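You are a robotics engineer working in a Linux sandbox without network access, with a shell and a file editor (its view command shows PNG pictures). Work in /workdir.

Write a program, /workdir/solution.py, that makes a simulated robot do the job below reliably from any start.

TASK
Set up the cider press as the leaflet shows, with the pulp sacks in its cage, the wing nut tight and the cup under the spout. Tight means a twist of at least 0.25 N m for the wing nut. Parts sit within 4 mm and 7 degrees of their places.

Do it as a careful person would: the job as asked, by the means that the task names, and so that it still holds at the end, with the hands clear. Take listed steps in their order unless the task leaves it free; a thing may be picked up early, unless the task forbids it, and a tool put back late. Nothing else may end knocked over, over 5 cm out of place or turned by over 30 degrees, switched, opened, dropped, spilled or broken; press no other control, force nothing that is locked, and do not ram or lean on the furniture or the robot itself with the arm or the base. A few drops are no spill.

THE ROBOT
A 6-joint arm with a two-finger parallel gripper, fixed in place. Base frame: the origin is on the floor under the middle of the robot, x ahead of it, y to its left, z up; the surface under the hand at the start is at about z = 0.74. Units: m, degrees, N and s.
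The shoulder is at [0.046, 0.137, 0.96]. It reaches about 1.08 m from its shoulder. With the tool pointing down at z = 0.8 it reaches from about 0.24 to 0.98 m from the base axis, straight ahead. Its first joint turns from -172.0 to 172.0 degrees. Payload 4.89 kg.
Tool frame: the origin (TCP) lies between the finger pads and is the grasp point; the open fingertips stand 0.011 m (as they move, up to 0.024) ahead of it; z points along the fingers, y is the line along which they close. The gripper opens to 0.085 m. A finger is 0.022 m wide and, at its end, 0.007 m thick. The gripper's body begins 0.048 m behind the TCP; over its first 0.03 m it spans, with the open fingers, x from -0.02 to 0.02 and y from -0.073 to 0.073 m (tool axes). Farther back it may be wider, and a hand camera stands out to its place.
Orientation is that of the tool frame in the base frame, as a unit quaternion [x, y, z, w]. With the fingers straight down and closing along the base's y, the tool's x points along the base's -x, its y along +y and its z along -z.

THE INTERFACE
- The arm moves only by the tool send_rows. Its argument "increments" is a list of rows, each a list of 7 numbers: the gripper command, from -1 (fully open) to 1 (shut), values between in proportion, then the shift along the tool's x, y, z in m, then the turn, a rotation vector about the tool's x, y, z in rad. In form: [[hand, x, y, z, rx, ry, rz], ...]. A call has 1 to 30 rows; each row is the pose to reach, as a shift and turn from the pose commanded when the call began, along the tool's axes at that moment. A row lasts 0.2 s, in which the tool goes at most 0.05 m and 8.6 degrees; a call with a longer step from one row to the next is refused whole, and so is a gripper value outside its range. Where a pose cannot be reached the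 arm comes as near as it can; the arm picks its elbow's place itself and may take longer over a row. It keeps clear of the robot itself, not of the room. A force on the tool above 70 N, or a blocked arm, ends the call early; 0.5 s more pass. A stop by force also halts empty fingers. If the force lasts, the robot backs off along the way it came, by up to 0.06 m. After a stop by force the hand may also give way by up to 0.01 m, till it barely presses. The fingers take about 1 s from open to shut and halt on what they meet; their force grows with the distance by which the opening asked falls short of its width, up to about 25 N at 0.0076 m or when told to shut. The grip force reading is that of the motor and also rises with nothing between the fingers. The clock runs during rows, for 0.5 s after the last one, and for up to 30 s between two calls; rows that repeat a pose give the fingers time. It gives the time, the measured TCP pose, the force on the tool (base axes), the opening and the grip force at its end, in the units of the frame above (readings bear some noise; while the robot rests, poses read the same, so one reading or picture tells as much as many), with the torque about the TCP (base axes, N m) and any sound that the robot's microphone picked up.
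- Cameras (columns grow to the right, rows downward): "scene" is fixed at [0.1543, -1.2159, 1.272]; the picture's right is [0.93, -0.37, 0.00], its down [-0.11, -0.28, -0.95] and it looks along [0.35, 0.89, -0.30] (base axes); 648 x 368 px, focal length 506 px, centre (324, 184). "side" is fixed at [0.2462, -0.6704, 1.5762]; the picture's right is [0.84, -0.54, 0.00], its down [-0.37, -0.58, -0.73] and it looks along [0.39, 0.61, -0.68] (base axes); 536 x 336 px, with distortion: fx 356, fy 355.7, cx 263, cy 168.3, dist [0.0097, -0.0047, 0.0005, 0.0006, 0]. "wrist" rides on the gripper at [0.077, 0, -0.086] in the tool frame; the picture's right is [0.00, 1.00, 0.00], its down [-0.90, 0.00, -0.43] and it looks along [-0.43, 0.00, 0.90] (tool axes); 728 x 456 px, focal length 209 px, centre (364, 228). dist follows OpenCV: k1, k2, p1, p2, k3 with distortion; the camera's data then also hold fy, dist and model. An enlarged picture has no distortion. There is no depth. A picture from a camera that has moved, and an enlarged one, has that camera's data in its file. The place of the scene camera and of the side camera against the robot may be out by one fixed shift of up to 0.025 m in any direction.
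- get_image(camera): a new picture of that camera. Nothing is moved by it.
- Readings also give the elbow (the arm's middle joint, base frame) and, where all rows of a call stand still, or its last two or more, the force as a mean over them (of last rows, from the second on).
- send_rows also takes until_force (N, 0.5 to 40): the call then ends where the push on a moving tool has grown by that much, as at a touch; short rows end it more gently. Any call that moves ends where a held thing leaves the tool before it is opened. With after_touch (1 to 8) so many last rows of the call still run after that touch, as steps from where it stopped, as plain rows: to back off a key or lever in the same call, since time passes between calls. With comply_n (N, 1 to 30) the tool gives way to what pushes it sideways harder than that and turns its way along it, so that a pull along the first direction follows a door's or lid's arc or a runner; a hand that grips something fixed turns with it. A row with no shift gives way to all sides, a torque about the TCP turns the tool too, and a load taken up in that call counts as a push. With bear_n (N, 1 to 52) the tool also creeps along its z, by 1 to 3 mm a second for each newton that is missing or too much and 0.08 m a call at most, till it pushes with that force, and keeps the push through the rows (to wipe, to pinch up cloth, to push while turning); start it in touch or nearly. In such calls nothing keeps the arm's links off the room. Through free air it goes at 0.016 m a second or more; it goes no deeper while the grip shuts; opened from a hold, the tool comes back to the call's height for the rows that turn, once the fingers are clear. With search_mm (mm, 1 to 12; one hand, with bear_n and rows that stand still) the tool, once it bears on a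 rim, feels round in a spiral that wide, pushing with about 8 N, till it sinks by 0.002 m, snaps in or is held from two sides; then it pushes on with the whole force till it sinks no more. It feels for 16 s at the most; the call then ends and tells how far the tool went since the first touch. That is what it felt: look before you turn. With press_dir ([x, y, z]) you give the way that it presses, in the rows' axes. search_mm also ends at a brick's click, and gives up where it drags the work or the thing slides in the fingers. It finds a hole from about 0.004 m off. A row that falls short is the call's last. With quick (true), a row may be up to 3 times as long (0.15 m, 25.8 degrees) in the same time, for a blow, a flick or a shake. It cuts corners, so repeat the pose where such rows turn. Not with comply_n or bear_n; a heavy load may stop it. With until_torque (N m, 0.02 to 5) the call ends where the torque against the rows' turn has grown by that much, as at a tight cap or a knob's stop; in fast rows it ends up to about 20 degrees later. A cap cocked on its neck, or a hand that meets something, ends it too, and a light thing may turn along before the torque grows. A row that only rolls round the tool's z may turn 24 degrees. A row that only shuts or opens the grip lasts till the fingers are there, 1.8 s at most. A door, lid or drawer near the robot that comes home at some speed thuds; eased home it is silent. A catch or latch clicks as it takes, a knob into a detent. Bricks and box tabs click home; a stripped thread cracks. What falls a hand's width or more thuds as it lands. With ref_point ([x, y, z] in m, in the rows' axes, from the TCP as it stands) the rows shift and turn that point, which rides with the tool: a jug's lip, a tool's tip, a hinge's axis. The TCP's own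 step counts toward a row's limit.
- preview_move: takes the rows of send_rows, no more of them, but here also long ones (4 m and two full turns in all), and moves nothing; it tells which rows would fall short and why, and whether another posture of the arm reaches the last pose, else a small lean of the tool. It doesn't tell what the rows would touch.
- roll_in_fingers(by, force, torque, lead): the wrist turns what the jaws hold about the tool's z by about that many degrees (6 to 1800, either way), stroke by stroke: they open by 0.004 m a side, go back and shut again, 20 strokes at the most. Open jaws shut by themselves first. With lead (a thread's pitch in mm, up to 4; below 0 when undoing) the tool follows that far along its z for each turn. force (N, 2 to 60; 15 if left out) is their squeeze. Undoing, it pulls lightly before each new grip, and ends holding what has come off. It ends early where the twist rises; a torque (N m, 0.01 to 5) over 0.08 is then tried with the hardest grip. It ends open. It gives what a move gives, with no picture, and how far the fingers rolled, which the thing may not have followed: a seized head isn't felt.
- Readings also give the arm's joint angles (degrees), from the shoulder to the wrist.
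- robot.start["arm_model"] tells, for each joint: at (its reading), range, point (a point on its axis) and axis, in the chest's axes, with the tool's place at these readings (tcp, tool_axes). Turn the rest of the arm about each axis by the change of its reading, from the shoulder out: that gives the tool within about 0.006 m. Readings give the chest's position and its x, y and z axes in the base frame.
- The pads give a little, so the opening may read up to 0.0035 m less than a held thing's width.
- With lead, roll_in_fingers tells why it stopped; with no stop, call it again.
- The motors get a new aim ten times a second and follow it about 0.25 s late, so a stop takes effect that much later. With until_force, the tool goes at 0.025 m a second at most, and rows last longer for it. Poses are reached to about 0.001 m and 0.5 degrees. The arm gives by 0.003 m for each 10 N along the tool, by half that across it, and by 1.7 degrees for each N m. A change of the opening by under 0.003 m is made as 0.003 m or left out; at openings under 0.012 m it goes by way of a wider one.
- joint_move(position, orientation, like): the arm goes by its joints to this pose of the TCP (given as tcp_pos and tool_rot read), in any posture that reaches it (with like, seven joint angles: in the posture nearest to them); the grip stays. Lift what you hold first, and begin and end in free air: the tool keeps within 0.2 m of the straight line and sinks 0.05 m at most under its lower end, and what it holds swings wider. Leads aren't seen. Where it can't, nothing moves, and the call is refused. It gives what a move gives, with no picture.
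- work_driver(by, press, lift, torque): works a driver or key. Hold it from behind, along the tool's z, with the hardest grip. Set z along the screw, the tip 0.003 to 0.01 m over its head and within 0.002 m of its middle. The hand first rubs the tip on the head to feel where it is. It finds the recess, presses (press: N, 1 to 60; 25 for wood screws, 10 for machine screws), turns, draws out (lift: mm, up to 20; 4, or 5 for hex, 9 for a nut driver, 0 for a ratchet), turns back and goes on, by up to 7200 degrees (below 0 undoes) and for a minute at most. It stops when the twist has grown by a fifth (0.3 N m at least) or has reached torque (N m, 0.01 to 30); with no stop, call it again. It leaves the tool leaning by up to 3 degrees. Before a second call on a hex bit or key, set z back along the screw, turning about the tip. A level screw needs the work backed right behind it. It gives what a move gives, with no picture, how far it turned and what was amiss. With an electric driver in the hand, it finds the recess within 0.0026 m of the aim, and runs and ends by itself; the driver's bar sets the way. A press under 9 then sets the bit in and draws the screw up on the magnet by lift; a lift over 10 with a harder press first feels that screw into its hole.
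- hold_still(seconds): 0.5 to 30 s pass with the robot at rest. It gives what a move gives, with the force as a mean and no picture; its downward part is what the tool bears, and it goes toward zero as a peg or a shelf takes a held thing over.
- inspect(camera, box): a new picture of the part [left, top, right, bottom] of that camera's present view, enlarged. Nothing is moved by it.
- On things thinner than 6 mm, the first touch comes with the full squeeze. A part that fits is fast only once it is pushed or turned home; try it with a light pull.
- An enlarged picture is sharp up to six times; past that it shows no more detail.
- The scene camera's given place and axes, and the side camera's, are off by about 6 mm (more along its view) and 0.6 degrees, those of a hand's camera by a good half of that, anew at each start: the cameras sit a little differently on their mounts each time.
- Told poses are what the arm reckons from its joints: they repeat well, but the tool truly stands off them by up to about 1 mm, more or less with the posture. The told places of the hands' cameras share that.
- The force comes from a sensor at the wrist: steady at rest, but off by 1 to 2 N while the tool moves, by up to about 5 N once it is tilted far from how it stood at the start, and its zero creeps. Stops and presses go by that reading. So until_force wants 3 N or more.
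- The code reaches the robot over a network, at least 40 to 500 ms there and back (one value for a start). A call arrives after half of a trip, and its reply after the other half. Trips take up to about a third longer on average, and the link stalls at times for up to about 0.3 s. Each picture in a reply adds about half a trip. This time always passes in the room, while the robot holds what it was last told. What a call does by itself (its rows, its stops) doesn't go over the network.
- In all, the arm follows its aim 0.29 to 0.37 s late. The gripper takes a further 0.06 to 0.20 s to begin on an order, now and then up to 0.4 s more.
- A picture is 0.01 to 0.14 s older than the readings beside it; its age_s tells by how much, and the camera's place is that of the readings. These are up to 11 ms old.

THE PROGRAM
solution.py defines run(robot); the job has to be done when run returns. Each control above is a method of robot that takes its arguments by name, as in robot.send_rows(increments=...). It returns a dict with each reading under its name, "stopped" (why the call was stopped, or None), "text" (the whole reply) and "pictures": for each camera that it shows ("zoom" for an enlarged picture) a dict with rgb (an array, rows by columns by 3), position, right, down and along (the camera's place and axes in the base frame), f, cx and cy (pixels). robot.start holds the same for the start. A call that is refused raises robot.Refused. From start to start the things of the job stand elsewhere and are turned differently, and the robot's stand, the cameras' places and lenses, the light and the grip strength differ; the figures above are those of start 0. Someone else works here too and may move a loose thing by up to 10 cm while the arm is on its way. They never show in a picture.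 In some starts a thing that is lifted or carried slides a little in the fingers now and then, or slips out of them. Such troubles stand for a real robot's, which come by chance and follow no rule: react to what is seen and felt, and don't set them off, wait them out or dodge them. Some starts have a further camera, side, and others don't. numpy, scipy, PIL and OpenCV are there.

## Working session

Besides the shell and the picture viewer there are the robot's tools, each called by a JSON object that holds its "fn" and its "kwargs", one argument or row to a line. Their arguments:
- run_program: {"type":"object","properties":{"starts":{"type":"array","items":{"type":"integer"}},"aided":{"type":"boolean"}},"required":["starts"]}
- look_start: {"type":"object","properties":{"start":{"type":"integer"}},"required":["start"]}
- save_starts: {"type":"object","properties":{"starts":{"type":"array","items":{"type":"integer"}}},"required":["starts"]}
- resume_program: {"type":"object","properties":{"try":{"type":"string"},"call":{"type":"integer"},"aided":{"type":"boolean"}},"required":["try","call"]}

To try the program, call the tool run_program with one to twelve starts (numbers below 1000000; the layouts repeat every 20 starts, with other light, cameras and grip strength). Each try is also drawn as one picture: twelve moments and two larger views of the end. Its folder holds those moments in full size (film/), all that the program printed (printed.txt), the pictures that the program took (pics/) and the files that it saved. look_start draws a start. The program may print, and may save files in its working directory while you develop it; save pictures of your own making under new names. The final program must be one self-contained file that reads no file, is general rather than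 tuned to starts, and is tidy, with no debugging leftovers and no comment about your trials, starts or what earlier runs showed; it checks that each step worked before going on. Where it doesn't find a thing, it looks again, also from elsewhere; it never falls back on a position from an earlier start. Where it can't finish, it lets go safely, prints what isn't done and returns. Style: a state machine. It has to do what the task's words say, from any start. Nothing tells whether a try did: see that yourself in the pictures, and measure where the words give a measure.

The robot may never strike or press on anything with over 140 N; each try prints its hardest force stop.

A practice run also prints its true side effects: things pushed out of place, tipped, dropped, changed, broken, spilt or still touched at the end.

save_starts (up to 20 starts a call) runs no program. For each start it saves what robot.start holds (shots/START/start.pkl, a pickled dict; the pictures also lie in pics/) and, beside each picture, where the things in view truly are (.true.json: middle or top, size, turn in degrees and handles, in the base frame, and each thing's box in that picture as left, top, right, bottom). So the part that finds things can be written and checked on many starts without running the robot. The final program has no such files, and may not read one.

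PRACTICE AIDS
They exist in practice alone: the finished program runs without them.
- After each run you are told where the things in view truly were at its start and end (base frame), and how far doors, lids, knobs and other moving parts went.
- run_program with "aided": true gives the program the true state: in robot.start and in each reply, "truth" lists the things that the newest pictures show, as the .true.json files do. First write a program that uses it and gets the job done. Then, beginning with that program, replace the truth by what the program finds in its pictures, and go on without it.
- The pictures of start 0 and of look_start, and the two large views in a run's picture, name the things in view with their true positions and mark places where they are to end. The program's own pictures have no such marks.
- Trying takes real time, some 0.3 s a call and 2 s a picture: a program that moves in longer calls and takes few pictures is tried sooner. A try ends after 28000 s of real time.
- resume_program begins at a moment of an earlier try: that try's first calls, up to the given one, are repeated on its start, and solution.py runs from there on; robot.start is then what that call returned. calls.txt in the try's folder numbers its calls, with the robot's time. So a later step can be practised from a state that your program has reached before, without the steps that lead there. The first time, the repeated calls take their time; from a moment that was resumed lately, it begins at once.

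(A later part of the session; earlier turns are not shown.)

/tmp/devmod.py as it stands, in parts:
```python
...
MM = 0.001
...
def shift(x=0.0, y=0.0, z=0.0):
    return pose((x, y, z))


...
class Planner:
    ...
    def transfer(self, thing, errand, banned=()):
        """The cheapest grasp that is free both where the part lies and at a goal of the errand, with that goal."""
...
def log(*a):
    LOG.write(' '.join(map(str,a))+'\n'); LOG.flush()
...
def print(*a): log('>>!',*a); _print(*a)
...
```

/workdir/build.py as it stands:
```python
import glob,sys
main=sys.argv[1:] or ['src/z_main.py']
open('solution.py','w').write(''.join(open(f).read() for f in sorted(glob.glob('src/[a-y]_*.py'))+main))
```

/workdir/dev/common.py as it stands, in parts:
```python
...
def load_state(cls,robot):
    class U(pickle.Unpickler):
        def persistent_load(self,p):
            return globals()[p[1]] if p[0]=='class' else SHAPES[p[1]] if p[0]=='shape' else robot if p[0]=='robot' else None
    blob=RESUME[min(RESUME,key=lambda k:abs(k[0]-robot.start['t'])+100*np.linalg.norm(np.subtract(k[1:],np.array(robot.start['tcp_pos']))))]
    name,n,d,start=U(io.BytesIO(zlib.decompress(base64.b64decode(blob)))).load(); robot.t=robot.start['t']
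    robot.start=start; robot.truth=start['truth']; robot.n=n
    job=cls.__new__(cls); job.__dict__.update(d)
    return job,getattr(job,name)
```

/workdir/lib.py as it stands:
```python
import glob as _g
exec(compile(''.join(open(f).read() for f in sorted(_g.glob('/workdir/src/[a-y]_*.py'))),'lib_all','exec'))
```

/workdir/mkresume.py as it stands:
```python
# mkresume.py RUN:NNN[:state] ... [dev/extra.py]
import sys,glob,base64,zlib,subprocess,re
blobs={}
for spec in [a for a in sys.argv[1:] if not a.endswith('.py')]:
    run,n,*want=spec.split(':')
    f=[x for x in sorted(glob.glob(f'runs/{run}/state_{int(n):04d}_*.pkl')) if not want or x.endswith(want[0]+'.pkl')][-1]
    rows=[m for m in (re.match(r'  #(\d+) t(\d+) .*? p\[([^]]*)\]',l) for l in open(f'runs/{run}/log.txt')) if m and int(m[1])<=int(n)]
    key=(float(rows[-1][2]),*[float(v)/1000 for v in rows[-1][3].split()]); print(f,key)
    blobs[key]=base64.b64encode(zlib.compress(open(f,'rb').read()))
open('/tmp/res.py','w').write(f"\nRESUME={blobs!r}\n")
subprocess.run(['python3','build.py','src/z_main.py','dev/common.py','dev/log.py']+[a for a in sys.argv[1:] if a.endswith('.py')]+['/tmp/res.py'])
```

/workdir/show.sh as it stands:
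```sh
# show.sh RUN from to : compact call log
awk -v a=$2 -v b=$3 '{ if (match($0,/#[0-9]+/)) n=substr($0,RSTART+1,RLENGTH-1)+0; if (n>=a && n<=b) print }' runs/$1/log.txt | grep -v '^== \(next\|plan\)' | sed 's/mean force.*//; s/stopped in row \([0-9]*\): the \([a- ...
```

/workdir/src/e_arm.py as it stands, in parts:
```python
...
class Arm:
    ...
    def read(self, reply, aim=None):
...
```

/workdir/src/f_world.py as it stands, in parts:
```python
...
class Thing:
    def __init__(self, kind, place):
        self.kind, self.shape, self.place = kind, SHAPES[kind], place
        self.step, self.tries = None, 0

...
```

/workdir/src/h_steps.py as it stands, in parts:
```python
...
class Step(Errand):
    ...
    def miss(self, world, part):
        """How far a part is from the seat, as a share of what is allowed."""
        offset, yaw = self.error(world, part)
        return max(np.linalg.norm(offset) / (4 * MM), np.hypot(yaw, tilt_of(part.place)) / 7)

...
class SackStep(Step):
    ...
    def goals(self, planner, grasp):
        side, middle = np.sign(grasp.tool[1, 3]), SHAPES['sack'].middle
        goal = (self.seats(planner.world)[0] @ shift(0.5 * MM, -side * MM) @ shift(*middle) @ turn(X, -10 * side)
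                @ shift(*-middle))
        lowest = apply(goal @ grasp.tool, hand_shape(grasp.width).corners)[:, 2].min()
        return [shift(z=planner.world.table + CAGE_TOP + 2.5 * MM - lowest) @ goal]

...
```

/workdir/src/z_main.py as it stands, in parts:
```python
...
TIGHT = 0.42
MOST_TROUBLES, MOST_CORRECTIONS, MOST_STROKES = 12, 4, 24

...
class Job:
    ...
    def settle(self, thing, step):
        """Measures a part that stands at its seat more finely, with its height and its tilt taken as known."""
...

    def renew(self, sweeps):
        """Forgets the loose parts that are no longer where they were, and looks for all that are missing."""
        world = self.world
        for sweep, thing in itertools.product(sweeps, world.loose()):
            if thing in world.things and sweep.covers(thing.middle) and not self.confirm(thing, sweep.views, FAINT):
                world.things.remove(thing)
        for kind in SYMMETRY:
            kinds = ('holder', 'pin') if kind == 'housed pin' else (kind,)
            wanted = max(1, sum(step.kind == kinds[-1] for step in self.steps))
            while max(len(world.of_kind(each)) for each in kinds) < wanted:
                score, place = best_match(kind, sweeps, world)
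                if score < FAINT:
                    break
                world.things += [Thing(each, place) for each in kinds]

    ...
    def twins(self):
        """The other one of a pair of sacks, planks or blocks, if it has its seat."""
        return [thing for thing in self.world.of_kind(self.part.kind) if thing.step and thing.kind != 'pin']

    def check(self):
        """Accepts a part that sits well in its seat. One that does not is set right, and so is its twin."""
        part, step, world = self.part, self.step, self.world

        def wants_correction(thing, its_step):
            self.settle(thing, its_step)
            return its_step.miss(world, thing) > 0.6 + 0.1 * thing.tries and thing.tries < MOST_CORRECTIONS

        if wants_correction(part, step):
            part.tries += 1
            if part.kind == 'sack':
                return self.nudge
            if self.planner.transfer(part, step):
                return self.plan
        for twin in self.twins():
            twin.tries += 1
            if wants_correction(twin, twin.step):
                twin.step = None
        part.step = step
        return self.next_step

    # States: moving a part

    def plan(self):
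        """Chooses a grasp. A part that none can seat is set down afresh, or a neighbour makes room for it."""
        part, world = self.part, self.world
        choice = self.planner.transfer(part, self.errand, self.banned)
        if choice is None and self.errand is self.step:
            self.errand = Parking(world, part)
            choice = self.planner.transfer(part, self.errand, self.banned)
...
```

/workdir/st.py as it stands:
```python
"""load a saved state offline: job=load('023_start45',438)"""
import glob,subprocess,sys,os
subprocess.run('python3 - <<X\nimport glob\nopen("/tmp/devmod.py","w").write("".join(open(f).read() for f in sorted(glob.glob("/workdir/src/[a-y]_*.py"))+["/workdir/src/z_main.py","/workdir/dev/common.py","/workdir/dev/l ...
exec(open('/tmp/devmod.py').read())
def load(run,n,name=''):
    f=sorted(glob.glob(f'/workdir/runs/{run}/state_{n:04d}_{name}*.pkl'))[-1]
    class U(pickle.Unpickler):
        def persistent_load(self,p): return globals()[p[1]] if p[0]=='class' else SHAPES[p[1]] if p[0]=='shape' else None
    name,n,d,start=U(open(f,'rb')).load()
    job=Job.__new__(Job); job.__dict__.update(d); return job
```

```bash
cd /workdir && for f in runs/0{16,17,18,19,20,21,22,23,25}*/log.txt; do echo "$f lifts $(grep -c "until_force': 12}" $f)"; grep -B1 'left the tool' $f | sed 's/ T\[[^]]*\]//; s/: the held.*//; s/   */ /g' | cut -c1-130; done; sh show.sh 022_start45 40 75 140 | grep -v 'send\|next'
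```

```text
runs/016_start40/log.txt lifts 0
runs/016_start42/log.txt lifts 0
runs/017_start40/log.txt lifts 12
runs/017_start42/log.txt lifts 42
runs/018_start40/log.txt lifts 0
runs/019_start41/log.txt lifts 1
runs/019_start43/log.txt lifts 2
 #56 t124 send1 p[693.3 -61.2 787. ] F[ 2.8 -0.5 1.3] gap28.1 g42 mean force: [2.63, -0.37, 1.53]
 #57 t126 send9 {'until_force': 12} p[693.1 -60.8 817.6] F[ 2.5 -0.4 0.7] gap0.0 g23 stopped in row 7
runs/020_start41/log.txt lifts 2
runs/020_start43/log.txt lifts 2
 #339 t448 send1 p[599.7 193.9 910.8] F[-1.5 -0.8 2.4] gap43.6 g41 mean force: [-1.38, -0.72, 1.2]
 #340 t450 send3 p[591.7 175.9 955.4] F[-0.8 0.1 -1.8] gap25.2 g1 stopped in row 3
--
 #451 t571 send1 p[597.9 193.1 916. ] F[-1.3 -0.8 0.1] gap41.9 g41 mean force: [-0.76, -0.62, 0.11]
 #452 t573 send3 p[592.1 180.5 956.6] F[-0.8 -0.6 -0.8] gap23.9 g1 stopped in row 3
--
 #838 t982 send1 p[590.8 181.2 915.7] F[-1.4 -0.1 -0.6] gap41.6 g41 mean force: [-1.03, -0.04, -0.38]
 #839 t984 send2 p[591.5 171. 956. ] F[-1.3 -0.4 -1. ] gap30.4 g1 stopped in row 2
--
 #877 t1026 send1 p[586.8 180. 910.7] F[-1.6 -0.3 -0.7] gap43.6 g41 mean force: [-1.34, -0.33, -0.42]
 #878 t1028 send2 p[591.6 171.2 956.4] F[-1.1 0.1 -1.4] gap24.8 g1 stopped in row 2
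runs/021_start41/log.txt lifts 0
runs/022_start43/log.txt lifts 43
 #578 t1034 send1 p[ 729.8 -230.3 784.1] F[-0.7 0.2 0.3] gap31.1 g41 mean force: [-0.38, 0.16, 0.95]
 #579 t1036 send25 {'until_force': 12} p[ 730. -230.4 816.7] F[-0.2 0.2 -0.4] gap0.0 g18 stopped in row 7
--
 #634 t1130 send1 p[ 637.9 -274.8 781.4] F[ 0.3 -0.7 0.9] gap32.0 g42 mean force: [0.05, -0.58, 0.8]
 #635 t1134 send25 {'until_force': 12} p[ 637.4 -274.1 868.8] F[ 0.3 0.1 -0.5] gap0.0 g18 stopped in row 18
runs/022_start45/log.txt lifts 15
 #56 t123 send1 p[ 695.7 -139.8 787.4] F[ 0.9 1.3 -3.6] gap27.3 g34 mean force: [1.36, 1.23, -3.63]
 #57 t129 send25 {'until_force': 12} p[ 695.3 -139.9 910.1] F[ 1.2 1.3 -4. ] gap0.0 g14 stopped in row 25
--
== carry far pulp sack #518 t972
 #520 t976 send16 p[ 700.6 -169.2 927.8] F[ 1.7 1.7 -4.6] gap26.8 g2 stopped in row 14
runs/023_start45/log.txt lifts 7
 #549 t1024 send1 p[395.6 451.3 785.4] F[-0.5 0.2 0.9] gap69.9 g34 mean force: [-0.64, -0.19, 0.89]
 #550 t1026 send28 {'until_force': 12} p[395.6 451.4 812.6] F[-0.9 0.2 0.7] gap42.1 g1 stopped in row 6
runs/025_start45/log.txt lifts 3
> found disc[703, -132, 764]/1 plate[722, -373, 758]/12 high half[588, 438, 802]/0 low half[727, 499, 802]/0 plank[564, -278, 767]/1 plank[5
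== locate drain disc #43 t68
> fit#49 disc x2 0.52 moved [ 0.7 0.3 -2.3] 2deg | truth d[ 1.1 0. -1.9] yaw -0 tilt 2/0
== take drain disc #49 t107
> grasp lean 39/40 at [-9.9 -5.7 34.7] Step
> fit#53 disc x1 0.47 moved [2.2 2.4 0.5] 2deg | truth d[ 3.3 2.4 -1.4] yaw -1 tilt 0/0
> fit#53 disc x3 0.65 moved [-0.3 -0. 2.4] 2deg | truth d[0.8 0. 0.6] yaw 1 tilt 0/0
>>! drain disc: the part has slipped out of the fingers
== recover drain disc #57 t129
== recheck_stand drain disc #58 t131
== locate drain disc #64 t139
> fit#70 disc x2 0.52 moved [-0.8 -1.4 -2.4] 7deg | truth d[ 1. -0.4 -1.8] yaw -0 tilt 1/0
== take drain disc #70 t146
> grasp lean 39/40 at [-9.9 -5.7 34.7] Step
> fit#74 disc x1 0.50 moved [2.2 3.2 0.5] 2deg | truth d[ 3.2 2.8 -1.3] yaw -2 tilt 0/0
> fit#74 disc x3 0.66 moved [-0.1 0.1 2.5] 2deg | truth d[ 0.9 -0.3 0.7] yaw 1 tilt 0/0
```

```bash
cd /workdir && python3 - <<'E'
def sub(f,a,b):
    s=open(f).read(); assert a in s,(f,a); open(f,'w').write(s.replace(a,b,1))
sub('src/h_steps.py','shift(0.5 * MM, -side * MM)','shift(2 * MM, -side * MM)')
sub('src/f_world.py','self.step, self.tries = None, 0','self.step, self.tries, self.corrections = None, 0, 0')
s=open('src/z_main.py').read()
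a=s.index('    def check(self):'); b=s.index('    # States: moving a part')
s=s[:a]+'''    def check(self):
        """Accepts a part that sits well in its seat. One that does not is set right, and so is its twin."""
        part, step = self.part, self.step
        if self.wants_correction(part, step):
            if part.kind == 'sack':
                return self.nudge
            if self.planner.transfer(part, step):
                return self.plan
        for twin in self.twins():
            if self.wants_correction(twin, twin.step):
                twin.step = None
        part.step = step
        return self.next_step

'''+s[b:]
s=s.replace('''    def renew(self, sweeps):''','''    def wants_correction(self, thing, step):
        """Whether a part that is down is too far from its seat. A pin that is down is held by the cage's eyes."""
        self.settle(thing, step)
        allowed = 1 if thing.kind == 'pin' else 0.7 if thing.corrections else 0.6
        if step.miss(self.world, thing) <= allowed:
            return False
        thing.corrections += 1
        return thing.corrections <= MOST_CORRECTIONS

    def renew(self, sweeps):''',1)
s=s.replace('MOST_TROUBLES, MOST_CORRECTIONS, MOST_STROKES = 12, 4, 24','MOST_TROUBLES, MOST_CORRECTIONS, MOST_STROKES = 12, 6, 24')
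open('src/z_main.py','w').write(s)
E
sed -i 's/^    robot.start=start; robot.truth/    [setattr(t,"corrections",getattr(t,"corrections",0)) for t in d["world"].things]\n    robot.start=start; robot.truth/' dev/common.py
sh b.sh
```

```text
(no output)
```

{"fn": "run_program", "kwargs": {
  "starts": [58,65,49,57],
  "aided": true
}}

```text
start 58: the program ran to its end; ended at 1585 s after 849 calls; force stops 0; side effects: none; picture: runs/026_start58/film.png
truly, at the start (base frame, m): cider press stand middle [0.7, -0.005, 0.863], turned -90.0 degrees; drain disc middle [0.805, -0.21, 0.764], turned -90.0 degrees; spindle sleeve middle [0.778, 0.204, 0.794], turned 42.0 degrees; low eyed cage half middle [0.819, 0.34, 0.802], turned -90.0 degrees; high eyed cage half middle [0.679, 0.397, 0.802], turned 99.0 degrees; cage pin middle [0.849, 0.158, 0.798], turned -90.0 degrees; apple pulp sack middle [0.498, 0.462, 0.763], turned 56.0 degrees; half moon plank middle [0.664, -0.212, 0.767], turned -90.0 degrees; pressing block middle [0.584, -0.212, 0.765], turned 0.0 degrees; cage pin middle [0.799, 0.158, 0.798], turned -90.0 degrees; apple pulp sack middle [0.542, 0.177, 0.784], turned -29.0 degrees; half moon plank middle [0.655, -0.353, 0.767], turned -90.0 degrees; pressing block middle [0.511, -0.317, 0.753], turned 113.0 degrees; thrust plate middle [0.83, -0.38, 0.763], turned -90.0 degrees; cider cup middle [0.675, 0.16, 0.776], turned -90.0 degrees; wing nut middle [0.74, -0.38, 0.768], turned -90.0 degrees
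truly, at the end (base frame, m): cider press stand middle [0.7, -0.005, 0.863], turned -90.0 degrees; drain disc middle [0.733, -0.006, 0.842], turned -59.0 degrees; spindle sleeve middle [0.733, -0.005, 0.896], turned 31.0 degrees; low eyed cage half middle [0.766, -0.005, 0.88], turned -90.0 degrees; high eyed cage half middle [0.698, -0.004, 0.88], turned 90.0 degrees; cage pin middle [0.732, 0.083, 0.898], turned 138.0 degrees; apple pulp sack middle [0.694, -0.006, 0.873], turned 89.0 degrees; half moon plank middle [0.764, -0.005, 0.923], turned -89.0 degrees; pressing block middle [0.734, -0.031, 0.935], turned 90.0 degrees; cage pin middle [0.731, -0.091, 0.898], turned -14.0 degrees; apple pulp sack middle [0.773, -0.005, 0.873], turned -91.0 degrees; half moon plank middle [0.699, -0.004, 0.923], turned 90.0 degrees; pressing block middle [0.731, 0.023, 0.935], turned 90.0 degrees; thrust plate middle [0.732, -0.004, 0.959], turned -63.0 degrees; cider cup middle [0.603, -0.005, 0.781], turned -108.0 degrees; wing nut middle [0.732, -0.005, 0.986], turned -99.0 degrees
left block: the part does not come up as it should
left block: the part does not come up as it should
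The press is set up.

start 65: the program ran to its end; ended at 1620 s after 815 calls; force stops 0; side effects: none; picture: runs/026_start65/film.png
truly, at the start (base frame, m): cider press stand middle [0.6, 0.095, 0.863], turned -90.0 degrees; drain disc middle [0.703, -0.132, 0.764], turned -168.0 degrees; spindle sleeve middle [0.698, 0.344, 0.794], turned -1.0 degrees; low eyed cage half middle [0.725, 0.499, 0.802], turned 107.0 degrees; high eyed cage half middle [0.588, 0.439, 0.802], turned -85.0 degrees; cage pin middle [0.751, 0.271, 0.798], turned -85.0 degrees; apple pulp sack middle [0.41, 0.427, 0.782], turned -29.0 degrees; half moon plank middle [0.564, -0.112, 0.767], turned -90.0 degrees; pressing block middle [0.484, -0.112, 0.765], turned 0.0 degrees; cage pin middle [0.701, 0.266, 0.798], turned -85.0 degrees; apple pulp sack middle [0.387, 0.329, 0.763], turned 56.0 degrees; half moon plank middle [0.564, -0.278, 0.767], turned -90.0 degrees; pressing block middle [0.471, -0.359, 0.764], turned -153.0 degrees; thrust plate middle [0.722, -0.373, 0.759], turned -112.0 degrees; cider cup middle [0.582, 0.264, 0.776], turned -123.0 degrees; wing nut middle [0.64, -0.28, 0.768], turned -90.0 degrees
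truly, at the end (base frame, m): cider press stand middle [0.6, 0.095, 0.863], turned -90.0 degrees; drain disc middle [0.632, 0.094, 0.842], turned -142.0 degrees; spindle sleeve middle [0.632, 0.095, 0.896], turned -15.0 degrees; low eyed cage half middle [0.668, 0.094, 0.88], turned -90.0 degrees; high eyed cage half middle [0.599, 0.095, 0.88], turned 90.0 degrees; cage pin middle [0.634, 0.182, 0.898], turned 154.0 degrees; apple pulp sack middle [0.671, 0.094, 0.873], turned -90.0 degrees; half moon plank middle [0.6, 0.094, 0.923], turned 90.0 degrees; pressing block middle [0.632, 0.122, 0.935], turned 91.0 degrees; cage pin middle [0.634, 0.008, 0.898], turned 21.0 degrees; apple pulp sack middle [0.594, 0.094, 0.873], turned -93.0 degrees; half moon plank middle [0.664, 0.096, 0.923], turned -90.0 degrees; pressing block middle [0.631, 0.069, 0.935], turned -90.0 degrees; thrust plate middle [0.632, 0.096, 0.959], turned -82.0 degrees; cider cup middle [0.503, 0.094, 0.781], turned -123.0 degrees; wing nut middle [0.632, 0.095, 0.986], turned -100.0 degrees
The press is set up.

start 49: the program ran to its end; ended at 1816 s after 883 calls; force stops 0; side effects: none; picture: runs/026_start49/film.png
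truly, at the start (base frame, m): cider press stand middle [0.65, 0.095, 0.863], turned -90.0 degrees; drain disc middle [0.755, -0.11, 0.764], turned -90.0 degrees; spindle sleeve middle [0.763, 0.309, 0.794], turned 10.0 degrees; low eyed cage half middle [0.775, 0.432, 0.802], turned -93.0 degrees; high eyed cage half middle [0.658, 0.437, 0.802], turned -93.0 degrees; cage pin middle [0.797, 0.249, 0.798], turned -93.0 degrees; apple pulp sack middle [0.473, 0.565, 0.763], turned -116.0 degrees; half moon plank middle [0.614, -0.112, 0.767], turned -90.0 degrees; pressing block middle [0.534, -0.112, 0.765], turned 0.0 degrees; cage pin middle [0.747, 0.251, 0.798], turned -93.0 degrees; apple pulp sack middle [0.548, 0.325, 0.787], turned -93.0 degrees; half moon plank middle [0.614, -0.278, 0.767], turned -90.0 degrees; pressing block middle [0.44, -0.216, 0.753], turned -18.0 degrees; thrust plate middle [0.772, -0.244, 0.763], turned -111.0 degrees; cider cup middle [0.677, 0.289, 0.776], turned -23.0 degrees; wing nut middle [0.69, -0.28, 0.768], turned -90.0 degrees
truly, at the end (base frame, m): cider press stand middle [0.65, 0.095, 0.863], turned -90.0 degrees; drain disc middle [0.683, 0.095, 0.842], turned -66.0 degrees; spindle sleeve middle [0.682, 0.095, 0.896], turned -20.0 degrees; low eyed cage half middle [0.72, 0.092, 0.88], turned -90.0 degrees; high eyed cage half middle [0.646, 0.095, 0.88], turned 89.0 degrees; cage pin middle [0.681, 0.007, 0.899], turned -6.0 degrees; apple pulp sack middle [0.642, 0.094, 0.873], turned 91.0 degrees; half moon plank middle [0.713, 0.094, 0.923], turned -90.0 degrees; pressing block middle [0.68, 0.121, 0.935], turned 90.0 degrees; cage pin middle [0.683, 0.181, 0.899], turned 179.0 degrees; apple pulp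 sack middle [0.722, 0.097, 0.873], turned -89.0 degrees; half moon plank middle [0.649, 0.094, 0.923], turned 90.0 degrees; pressing block middle [0.681, 0.067, 0.935], turned 91.0 degrees; thrust plate middle [0.681, 0.094, 0.959], turned -87.0 degrees; cider cup middle [0.552, 0.095, 0.781], turned -55.0 degrees; wing nut middle [0.682, 0.095, 0.986], turned -98.0 degrees
cup: the stand has been moved
The press is set up.

start 57: the program ran to its end; ended at 1568 s after 872 calls; force stops 0; side effects: none; picture: runs/026_start57/film.png
truly, at the start (base frame, m): cider press stand middle [0.602, 0.046, 0.863], turned -88.0 degrees; drain disc middle [0.705, -0.16, 0.764], turned -90.0 degrees; spindle sleeve middle [0.66, 0.251, 0.794], turned 1.0 degrees; low eyed cage half middle [0.719, 0.39, 0.802], turned -90.0 degrees; high eyed cage half middle [0.602, 0.39, 0.802], turned -90.0 degrees; cage pin middle [0.749, 0.208, 0.798], turned -90.0 degrees; apple pulp sack middle [0.412, 0.443, 0.775], turned -21.0 degrees; half moon plank middle [0.564, -0.162, 0.767], turned -90.0 degrees; pressing block middle [0.484, -0.162, 0.765], turned 0.0 degrees; cage pin middle [0.699, 0.208, 0.798], turned -90.0 degrees; apple pulp sack middle [0.405, 0.268, 0.763], turned -99.0 degrees; half moon plank middle [0.515, -0.32, 0.767], turned 56.0 degrees; pressing block middle [0.401, -0.352, 0.753], turned 147.0 degrees; thrust plate middle [0.729, -0.301, 0.763], turned -100.0 degrees; cider cup middle [0.575, 0.21, 0.776], turned -90.0 degrees; wing nut middle [0.63, -0.384, 0.768], turned 93.0 degrees
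truly, at the end (base frame, m): cider press stand middle [0.602, 0.046, 0.863], turned -88.0 degrees; drain disc middle [0.633, 0.047, 0.842], turned -86.0 degrees; spindle sleeve middle [0.635, 0.047, 0.896], turned -9.0 degrees; low eyed cage half middle [0.668, 0.049, 0.88], turned -89.0 degrees; high eyed cage half middle [0.601, 0.047, 0.88], turned 91.0 degrees; cage pin middle [0.632, 0.134, 0.898], turned -159.0 degrees; apple pulp sack middle [0.672, 0.047, 0.873], turned -85.0 degrees; half moon plank middle [0.602, 0.047, 0.923], turned 92.0 degrees; pressing block middle [0.633, 0.073, 0.935], turned 91.0 degrees; cage pin middle [0.637, -0.038, 0.898], turned 22.0 degrees; apple pulp sack middle [0.596, 0.047, 0.873], turned 92.0 degrees; half moon plank middle [0.667, 0.047, 0.923], turned -88.0 degrees; pressing block middle [0.634, 0.02, 0.935], turned -88.0 degrees; thrust plate middle [0.635, 0.047, 0.959], turned -67.0 degrees; cider cup middle [0.505, 0.045, 0.781], turned -143.0 degrees; wing nut middle [0.634, 0.047, 0.986], turned 83.0 degrees
high-eyed cage half: the part has been moved
cup: the stand has been moved
The press is set up.
```

```bash
cd /workdir; ls runs/026_start58 | grep -v 'state_\|fit_\|hold_\|scan_'; ls runs/026_start58/pics | tail -4; for s in 58 65 49 57; do echo "--- $s"; grep '^>>' runs/026_start$s/log.txt | sed 's/pulp //; s/-eyed cage//; s/cage //; s/ tilt 0//; s/ yaw -\?0//; s/TRUE //; s/miss //; s/  */ /g; s/\. / /g; s/\.\]/]/; s/^>> //' | tr '\n' ';'; echo; done
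```

```text
calls.txt
film
film.png
log.txt
pics
printed.txt
solution.py
906_zoom.json
906_zoom.png
910_zoom.json
910_zoom.png
--- 58
drain disc: 0.11 [-0.5 0 0.1] yaw -1 t158;spindle sleeve: 0.23 [-1.5 0 0 ] t213;low half: 0.47 [-0.4 2 0 ] t295;high half: 0.21 [-1.5 -0 0 ] t357;left pin: 0.08 [-0.5 0.2 0.3] tilt 1 t417;right pin: 0.47 [-2.5 -0.2 0.3] t473;far sack: 1.48 [ 3.3 -4 0 ] yaw -1 t530;far sack: 0.27 [0.3 1 0 ] yaw -1 t568;near sack: 0.66 [-2.3 -1 0 ] yaw -1 t680;near sack: 0.46 [-0.3 -1 0 ] yaw -1 t717;far sack: 0.58 [1.3 0 0 ] yaw -1 t717;far plank: 0.23 [-1.9 1 0 ] t768;near plank: 0.35 [-1.1 1 0 ] t831;far plank: 0.17 [-1.9 1 0 ] t831;>>! left block: the part does not come up as it should;>>! left block: the part does not come up as it should;left block: 0.51 [-0.5 1.6 0.1] t992;right block: 0.64 [-1.5 0.4 0.1] t1048;right block: 0.19 [1.5 0.4 0.1] t1074;left block: 0.53 [-1.5 1.6 0.1] t1074;thrust plate: 0.15 [0.5 1 0.1] t1128;wing nut: 0.15 [-0.5 0 0.3] t1176;cup: 0.16 [-0.1 0 0.3] t1583;>>! The press is set up.;
--- 65
drain disc: 0.23 [-0.5 0 0.1] yaw -1 t164;spindle sleeve: 0.11 [-0.5 0 0 ] t220;low half: 0.11 [0.6 1 0 ] yaw 1 t289;high half: 0.41 [ 0.5 -0 0 ] t357;left pin: 0.40 [1.5 1.2 0.3] tilt 2 t423;right pin: 0.05 [ 1.5 -0.2 0.3] t481;far sack: 2.12 [ -0.7 -18 0 ] yaw -19 t545;far sack: 1.52 [ 0.3 -11 0 ] yaw -16 t584;far sack: 1.95 [-0.7 -8 0 ] yaw -12 t622;far sack: 1.12 [ 0.3 -4 0 ] yaw -6 t660;far sack: 0.66 [ 0.3 -2 0 ] yaw -2 t698;near sack: 1.15 [-0.3 5 0 ] yaw 174 tilt 180 t811;near sack: 0.56 [-0.3 -1 0 ] yaw 177 tilt 180 t848;far sack: 0.34 [ 0.3 -1 0 ] t848;far plank: 0.10 [-0.9 0 0 ] t905;near plank: 0.23 [-0.1 -1 0 ] t971;far plank: 0.14 [-0.9 0 0 ] t971;left block: 0.29 [-1.5 0.6 0.1] yaw 1 t1029;right block: 0.46 [-1.5 0.4 0.1] t1086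;left block: 0.29 [-1.5 0.6 0.1] yaw 1 t1086;thrust plate: 0.15 [-0.5 1 0.1] t1143;wing nut: 0.25 [-0.5 0 0.3] t1195;cup: 0.16 [-0.1 -1 0.3] t1618;>>! The press is set up.;
--- 49
drain disc: 0.40 [-0.5 -1 0.1] yaw -2 t174;spindle sleeve: 0.22 [-1.5 -1 0 ] t236;low half: 0.17 [-0.5 -1 0 ] t303;high half: 0.11 [-1.5 -0 0 ] t375;left pin: 0.25 [0.5 0.2 0.3] t437;right pin: 0.21 [-1.5 -1.2 0.3] t498;far sack: 2.17 [ 6.3 -4 0 ] yaw 3 t574;far sack: 0.42 [0.3 1 0 ] yaw 1 t618;near sack: 1.58 [-7.3 -0 0 ] yaw 3 t736;near sack: 0.40 [-2.3 -2 0 ] yaw 2 t777;far sack: 0.85 [2.3 0 0 ] yaw 1 t777;far sack: 0.85 [2.3 0 0 ] yaw 1 t788;far sack: 0.71 [1.3 1 0 ] yaw 1 t832;far sack: 0.72 [1.3 2 0 ] yaw 2 t875;far sack: 0.75 [2.3 1 0 ] yaw 1 t919;far sack: 0.65 [1.3 2 0 ] yaw 1 t962;near sack: 0.37 [-2.3 -1 0 ] yaw 1 t962;far plank: 0.19 [-1.9 -1 0 ] t1020;near plank: 0.09 [-1.1 -1 0 ] t1090;far plank: 0.08 [-1.9 -1 0 ] t1090;left block: 0.36 [-1.5 -0.4 0.1] t1153;right block: 0.30 [-1.5 -1.6 0.1] yaw 1 t1214;left block: 0.36 [-1.5 -0.4 0.1] t1214;thrust plate: 0.12 [-1.5 -1 0.1] t1274;wing nut: 0.25 [-0.5 0 0.3] t1329;>>! cup: the stand has been moved;cup: 0.19 [-1.1 0 0.3] t1814;>>! The press is set up.;
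--- 57
drain disc: 0.52 [0.5 0.8 0.1] yaw 1 t156;spindle sleeve: 0.12 [-0.4 0.9 0 ] t212;low half: 0.18 [ 0.5 -1.3 0 ] t271;>>! high half: the part has been moved;high half: 0.34 [0.5 1 0 ] t375;left pin: 0.28 [1.6 0.1 0.3] t441;right pin: 0.36 [-0.5 0.6 0.3] tilt 1 t507;far sack: 0.29 [-0.7 -1.4 0 ] yaw 1 t564;near sack: 1.37 [-0.1 5.2 0 ] yaw -2 t747;near sack: 0.55 [-0.3 1.2 0 ] t785;far sack: 0.45 [-1.7 -1.4 0 ] yaw 3 t785;far plank: 0.13 [-0.9 -1.2 0 ] t850;near plank: 0.39 [-1 1 0] t912;far plank: 0.07 [-0.9 -1.2 0 ] t912;left block: 0.29 [-1.6 -0.5 0.1] yaw -1 t966;right block: 0.38 [-2.4 -0.7 0.1] t1022;left block: 0.17 [-1.6 -0.5 0.1] yaw -1 t1022;thrust plate: 0.22 [-0.5 -0.1 0.1] t1075;wing nut: 0.24 [-1.5 -0.1 0.3] t1124;>>! cup: the stand has been moved;cup: 0.33 [-0.1 2.4 0.3] t1566;>>! The press is set up.;
```

```bash
cd /workdir && for s in 58 65 49 57; do grep '^>  stand' runs/026_start$s/log.txt | awk '{printf "%s ",$3}'; echo; done; grep -B4 '>>! cup' runs/026_start49/log.txt | cut -c1-150;  grep -B1 '>>! cup' runs/026_start57/log.txt | cut -c1-150; grep -B9 'left block: the part' runs/026_start58/log.txt | sed 's/ T\[[^]]*\]//; s/   */ /g' | cut -c1-170
```

```text
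0.72/0.69 0.67/0.67 0.61/0.62 0.66/0.66 0.58/0.61 0.57/0.62 0.44/0.46 0.60/0.60 0.57/0.63 0.53/0.54 0.60/0.63 0.58/0.60 0.56/0.58 0.59/0.52 0.54/0.58 
0.67/0.66 0.79/0.79 0.57/0.57 0.68/0.62 0.66/0.57 0.60/0.67 0.59/0.64 0.67/0.65 0.60/0.58 0.67/0.62 0.46/0.57 0.51/0.44 0.68/0.60 0.57/0.58 0.21/0.57 
0.80/0.81 0.83/0.83 0.65/0.55 0.75/0.79 0.72/0.72 0.65/0.73 0.57/0.58 0.79/0.78 0.59/0.62 0.76/0.71 0.60/0.42 0.59/0.65 0.75/0.69 0.77/0.75 0.45/0.61 0.55/0.55 
0.79/0.80 0.77/0.77 0.69/0.72 0.67/0.73 0.61/0.65 0.64/0.70 0.62/0.60 0.71/0.76 0.67/0.68 0.71/0.71 0.70/0.69 0.69/0.79 0.80/0.79 0.74/0.72 0.27/0.49 0.23/0.58 
  #830 t1710 send7  p[524.6  94.2 923.2] F[0.6 0.2 0.8] T[-0.05, 0.15, 0.0] gap51.2 g40  
  #831 t1715 send2 {'until_force': 6} p[523.9  94.3 828.6] F[0.6 0.4 0.7] T[-0.1, 0.12, 0.0] gap51.2 g39  
>  hold#832 0.21 [ 0.2  0.1 -0.1] [-0.  0. -1.] 0.24 [ 1.1  0.  -2.4] [-0. -1.  0.] gap 51.2 prior | truth d[ 0.5 -0.7  0.1] yaw 1 tilt 0/0
>  stand 0.45/0.61 [ 3.  -1.2  0. ] [-0.  -0.  -0.9]
>>! cup: the stand has been moved
>  stand 0.27/0.49 [-0.7 -3.8  0. ] [ 0.  -0.  -0.8]
>>! cup: the stand has been moved
 #470 t850 send1 p[ 484.7 -327.6 783. ] F[ 0.8 -1.3 -1. ] gap26.0 g23 mean force: [0.66, -1.55, -1.15]
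 #471 t856 send28 {'until_force': 12} p[ 484.5 -327.8 917.8] F[ 0.5 -1.3 -1.9] gap26.0 g23 
> hold#472 0.13 [-1.3 -0.4 -0.6] [-1. 0. 1.] 0.13 [-2.7 -0.2 1.8] [-1. -1. 1.] gap 26.0 prior | truth d[ 0. 0.8 -1. ] yaw 1 tilt 1/0
 #473 t858 send1 {'until_force': 8} p[ 484.4 -327.8 942.7] F[-0.1 -0.9 -2.1] gap26.0 g23 
> hold#474 0.14 [-1.2 0.5 -0.7] [-1. 0. -0.] 0.14 [-1.6 0.5 -0.1] [-1. 0. -0.] gap 26.0 prior | truth d[-0.1 1.1 -1.1] yaw 1 tilt 1/0
 #475 t865 send30 {'until_force': 4} p[ 484.9 -327.6 846.2] F[ 0.5 -1.8 -1.3] gap26.0 g22 
 #476 t869 send30 {'until_force': 4} p[ 485.4 -327.9 783. ] F[ 0.5 -1.2 0.4] gap26.0 g23 stopped in row 15: the force on the tool changed by as much as was asked; the com
> lower#476 43.7 F[ 0.5 -1.2 0.4]
 #477 t870 send1 p[ 484.4 -327.2 782.9] F[ 0.6 -1. -0.5] gap32.0 g0 mean force: [0.75, -1.18, -0.51]
>>! left block: the part does not come up as it should
--
 #497 t902 send1 p[ 485. -327.5 782.4] F[-0.3 -1.6 -0.6] gap26.0 g23 mean force: [-0.28, -1.69, -0.51]
 #498 t909 send28 {'until_force': 12} p[ 484.9 -327.8 918.9] F[ 0.2 -2. -1.7] gap26.0 g22 
> hold#499 0.11 [-0.9 -0.3 -0.5] [-1. -0. 1.] 0.13 [-2.8 -0.1 1.4] [-1. -0. 1.] gap 26.0 prior | truth d[-0.4 0.8 -0.8] yaw -0 tilt 1/0
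 #500 t911 send1 {'until_force': 8} p[ 484.9 -327.4 943. ] F[ 0.3 -1.8 -2.2] gap26.0 g23 
> hold#501 0.10 [-1. 0.6 -0.6] [-2. -0. -0.] 0.13 [-3. 0.8 1.6] [-1. -0. -0.] gap 26.0 prior | truth d[-0.4 1. -1.4] yaw -0 tilt 1/0
 #502 t918 send30 {'until_force': 4} p[ 485.1 -328.3 847.2] F[ 0. -1.3 -1.6] gap26.0 g23 
 #503 t922 send30 {'until_force': 4} p[ 485.2 -327.8 782.2] F[ 0.2 -2.5 0.2] gap26.0 g23 stopped in row 15: the force on the tool changed by as much as was asked; the com
> lower#503 42.9 F[ 0.2 -2.5 0.2]
 #504 t924 send1 p[ 485.2 -327.7 782.3] F[ 0.3 -2.1 -1.1] gap32.0 g0 mean force: [0.43, -2.19, -0.96]
>>! left block: the part does not come up as it should
```

```bash
cd /workdir && python3 -c "
import cv2,numpy as np,glob
a=cv2.imread('runs/026_start58/hold_0472.jpg'); f=sorted(glob.glob('runs/026_start49/pics/*.png'),key=lambda p:int(p.split('/')[-1].split('_')[0]))
print([x for x in f if 825<int(x.split('/')[-1].split('_')[0])<900][:12])
b=cv2.imread('runs/026_start49/hold_0832.jpg')
cv2.imwrite('/tmp/v.png',np.hstack([a,b]))"; for s in 58 65 49 57; do grep '^>  hold' runs/026_start$s/log.txt | awk '{printf "%s ",$3}'; echo; done
```

```text
['runs/026_start49/pics/835_zoom.png', 'runs/026_start49/pics/846_zoom.png', 'runs/026_start49/pics/876_zoom.png', 'runs/026_start49/pics/879_zoom.png', 'runs/026_start49/pics/883_zoom.png', 'runs/026_start49/pics/889_zoom.png', 'runs/026_start49/pics/893_zoom.png', 'runs/026_start49/pics/894_zoom.png', 'runs/026_start49/pics/899_zoom.png']
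0.35 0.38 0.59 0.53 0.29 0.29 0.38 0.40 0.46 0.56 0.45 0.35 0.37 0.51 0.49 0.31 0.39 0.38 0.51 0.53 0.57 0.48 0.13 0.14 0.11 0.10 0.15 0.31 0.44 0.38 0.64 0.53 0.49 0.46 0.37 0.28 
0.36 0.40 0.73 0.43 0.38 0.30 0.43 0.41 0.47 0.50 0.52 0.49 0.28 0.27 0.46 0.50 0.50 0.61 0.34 0.56 0.49 0.47 0.51 0.63 0.49 0.34 0.46 0.59 0.62 0.56 0.50 0.44 0.45 
0.31 0.40 0.37 0.27 0.37 0.36 0.47 0.47 0.42 0.42 0.50 0.27 0.35 0.36 0.25 0.29 0.39 0.30 0.50 0.49 0.43 0.39 0.21 0.34 0.59 0.56 0.60 0.56 0.42 0.36 0.30 0.21 0.22 0.26 0.22 
0.51 0.60 0.55 0.42 0.35 0.42 0.33 0.31 0.41 0.59 0.61 0.54 0.42 0.46 0.34 0.29 0.30 0.27 0.28 0.29 0.29 0.38 0.38 0.31 0.51 0.54 0.52 0.53 0.57 0.59 0.53 0.56 0.61 0.62 0.46 0.41 0.41 0.34 0.38 0.37 0.35 
```

View /tmp/v.png

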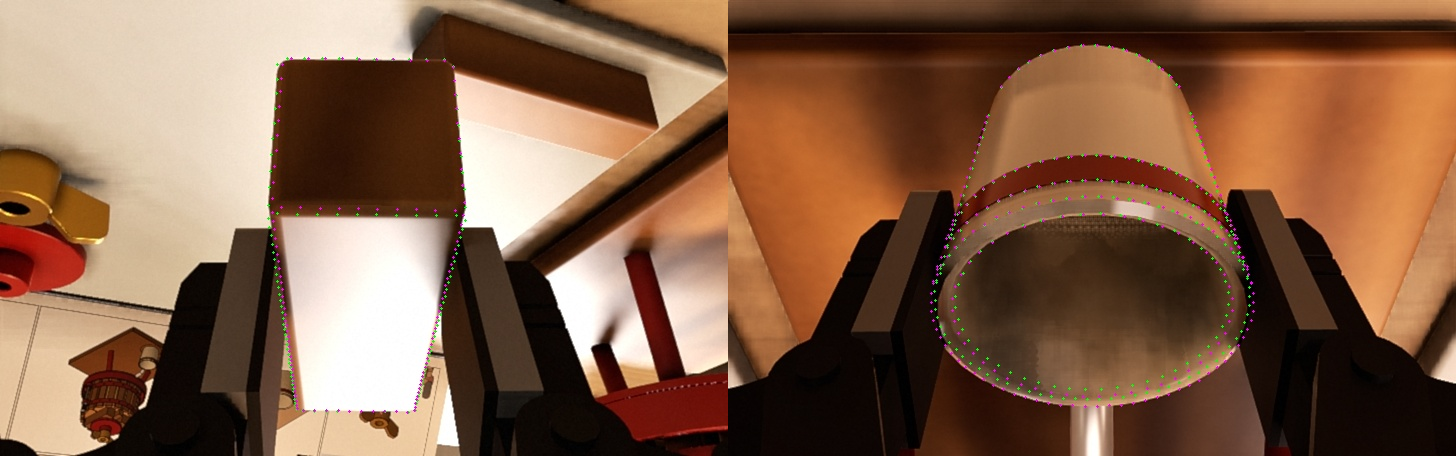

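```bash
cd /workdir && grep -n 'fit#.* sack' runs/026_start65/log.txt | cut -c1-60 | tr '\n' ' ' | sed 's/moved[^>]*//g'; python3 - <<'E'
import cv2,numpy as np,glob,re
L=open('/workdir/runs/026_start65/log.txt').read()
n=[int(x) for x in re.findall(r'fit#(\d+) sack x[12]',L)]
print(n)
ims=[]
fs=sorted(glob.glob('/workdir/runs/026_start65/fit_*'))
def g(k,c): return cv2.imread(f'/workdir/runs/026_start65/fit_{k:04d}_{c}.jpg')
m=[(int(a),int(b)) for a,b in re.findall(r'fit#(\d+) sack x(\d) [^\n]*tilt \d+/(?:9\d|8\d)',L)]
print(m)
last=[(int(a),int(b)) for a,b in re.findall(r'fit#(\d+) sack x(\d)',L)][-1]
top=g(*m[0])[:,:1456]; bot=g(*last)[:,:1456]
cv2.imwrite('/tmp/v.png',np.vstack([top,bot]))
E
```

```text
277:>  fit#259 sack x2 0.27 >  fit#263 sack x1 0.35 >  fit#263 sack x3 0.29 >  fit#288 sack x2 0.19 >  fit#304 sack x2 0.22 >  fit#319 sack x2 0.35 >  fit#334 sack x2 0.22 >  fit#349 sack x2 0.29 >  fit#355 sack x2 0.36 >  fit#359 sack x1 0.51 >  fit#359 sack x3 0.32 >  fit#381 sack x2 0.29 >  fit#385 sack x1 0.51 >  fit#385 sack x3 0.35 >  fit#409 sack x2 0.25 >  fit#424 sack x2 0.24 [259, 263, 288, 304, 319, 334, 349, 355, 359, 381, 385, 409, 424]
[(355, 2), (359, 1), (359, 3)]
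```

View /tmp/v.png

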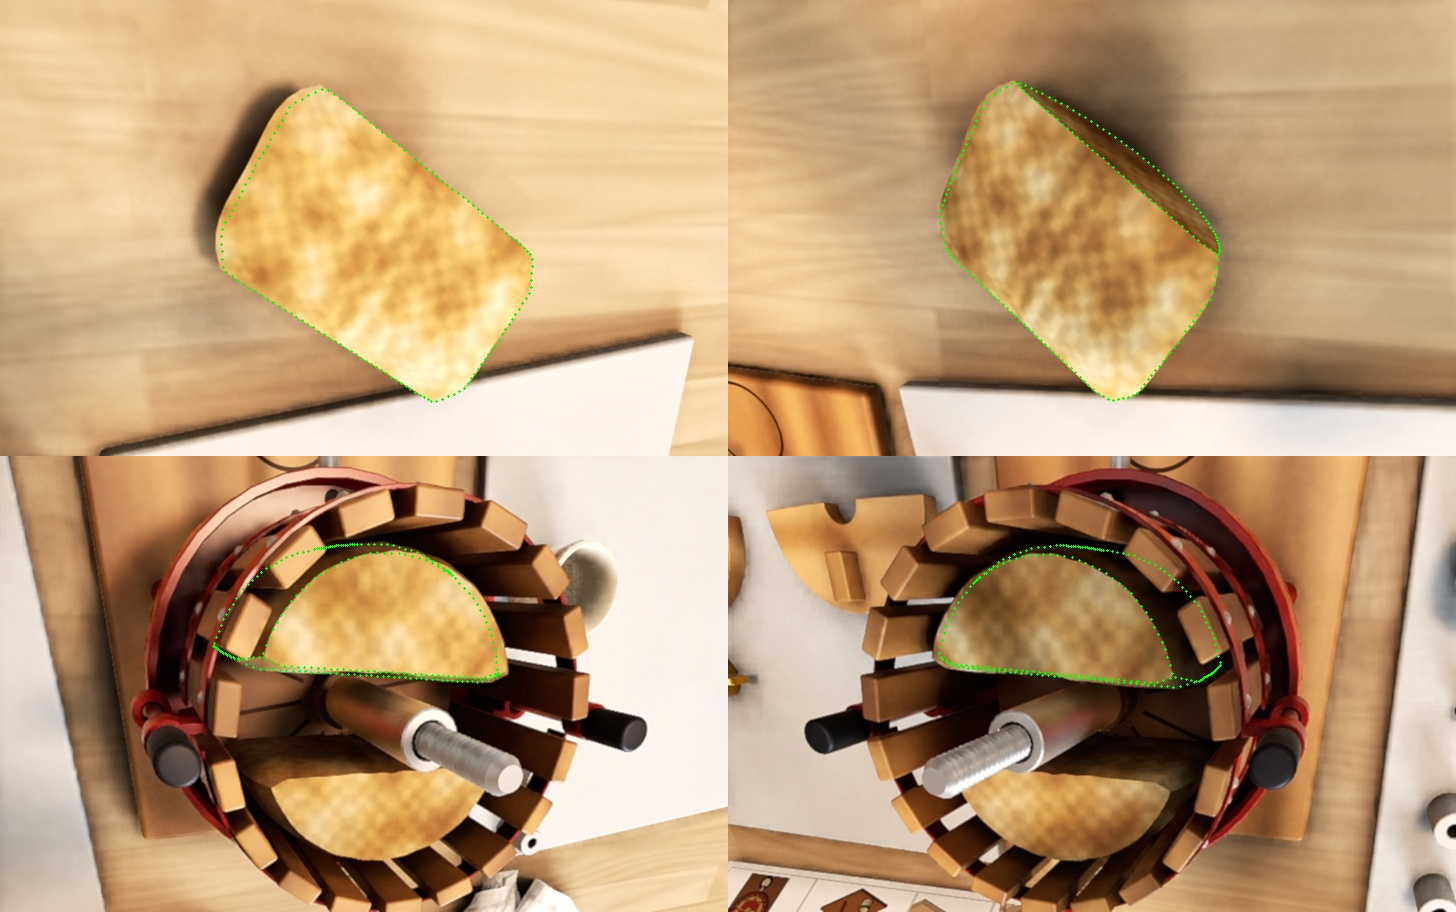

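```bash
cd /workdir && python3 build.py && cat data.py | head -30; sed -n 1,75p src/d_vision.py
```

```text
from lib import *
import glob, json, tr, pickle, time
RUNS=sorted(glob.glob('runs/00[678]_start*'),key=lambda r:int(r.split('start')[1])%20)
def load_view(png,opening=.085,mount=CAMERA_MOUNT):
    d=json.load(open(png[:-4]+'.json')); d['rgb']=cv2.imread(png)[:,:,::-1].copy()
    return View(d,opening,mount)
def survey(run):
    fs=[f for f in sorted(glob.glob(run+'/pics/*.png')) if '/000_' not in f]
    return [load_view(f) for f in fs]
NAMES={'apple pulp sack':'sack','cage pin':'pin','cider cup':'cup','cider press stand':'stand','drain disc':'disc','half moon plank':'plank','high eyed cage half':'high half','low eyed cage half':'low half','pressing block':'block','spindle sleeve':'sleeve','thrust plate':'plate','wing nut':'nut'}
def truth_guesses(x):
    """candidate model poses for a truth entry"""
    n=NAMES[x['name']]; s=SHAPES[n]; yaw=x['yaw']+90
    if n=='nut' : yaw=x['yaw']+90
    out=[]
    t=x['tilt']
    axes=[0] if t<3 else range(0,360,30)
    for a in axes:
        R=turn(turn(Z,a)[:3,0],t if t>=3 else 0)@turn(Z,yaw)
        P=shift(*(np.array(x['centre'])-apply(R,s.middle)))@R
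        out.append(P)
    return n,out
def draw(view,items,scale=1):
    im=cv2.resize(view.rgb[:,:,::-1],None,fx=scale,fy=scale)
    for shape,place,col in items:
        i=shape.outline(apply(inverse(place),view.camera[:3,3]))
        px,_=view.project(apply(place,shape.points[i]))
        for p in px:
            if view.contains(p): cv2.circle(im,tuple(((p+.5)*scale).astype(int).tolist()),1 if scale>1 else 0,col,-1)
    return im


# ---------------------------------------------------------------------------------------------------------------
# Matching models to pictures
# ---------------------------------------------------------------------------------------------------------------

CAMERA_MOUNT = pose((0.077, 0, -0.0865)) @ turn(Y, -25.5) @ turn(Z, 90)
SIZE_DOUBT = 0.012


class View:
    """A picture of the hand camera, with the tool's pose and the fingers' opening at that moment."""

    def __init__(self, picture, opening, mount=CAMERA_MOUNT):
        axes = np.column_stack([picture['right'], picture['down'], picture['along']])
        told = pose(picture['position'], Rotation.from_matrix(axes).as_matrix())
        self.tool = told @ inverse(CAMERA_MOUNT)
        self.mount, self.opening = mount, opening
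        self.focal, self.centre = picture['f'], np.array([picture['cx'], picture['cy']]) - 0.5
        self.rgb = picture['rgb']
        self.size = np.array(self.rgb.shape[1::-1])
        self._blurred = {}

    @property
    def camera(self):
        return self.tool @ self.mount

    def project(self, points):
        """Pixels and depths of points."""
        local = apply(inverse(self.camera), points)
        depth = np.maximum(local[..., 2], 1e-3)
        return self.centre + self.focal * local[..., :2] / depth[..., None], depth

    def contains(self, pixels, border=3):
        return np.all((pixels >= border) & (pixels < self.size - border), axis=-1)

    def blurred(self, sigma):
        """The picture on a scale that evens out the contrast of light and dark parts."""
        level = max(0, round(2 * np.log2(max(sigma, 0.1) / 0.8)))
        if level not in self._blurred:
            image = np.log(self.rgb.astype(np.float32) + 30)
            self._blurred[level] = cv2.GaussianBlur(image, (0, 0), 0.8 * 2 ** (level / 2))
        return self._blurred[level]

    def sample(self, pixels, sigma):
        pixels = pixels.astype(np.float32)
        return cv2.remap(self.blurred(sigma), pixels[..., 0], pixels[..., 1], cv2.INTER_LINEAR,
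                         borderMode=cv2.BORDER_REPLICATE)

    def unhidden(self, points, others):
        """Which points lie in the picture with neither the hand nor another body in front of them."""
        seen = self.contains(self.project(points)[0])
        eye = self.camera[:3, 3]
        blockers = [(shape, place, 0.0) for shape, place in others]
        blockers.append((hand_shape(self.opening, with_camera=False), self.tool, 1.5 * MM))
        for shape, place, grow in blockers:
            index = np.flatnonzero(seen)
            rays = unit(points[index] - eye)
            index = index[np.linalg.norm(np.cross(rays, apply(place, shape.middle) - eye), axis=1) < shape.radius]
            if len(index):
                back = inverse(place)
                seen[index] = ~shape.hides(apply(back, points[index]), apply(back, eye), grow - 0.4 * MM)
        return seen


class EdgeSearch:
    """The edges that one picture shows across a model's outline, up to a reach on either side."""

    STEPS = 10

    def __init__(self, view, shape, place, reach, others=(), most=400):
        index = shape.outline(apply(inverse(place), view.camera[:3, 3]))
        index = index[np.linspace(0, len(index) - 1, min(most, len(index))).astype(int)]
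        self.expected = len(index)
        index = index[view.unhidden(apply(place, shape.points[index]), others)]
```

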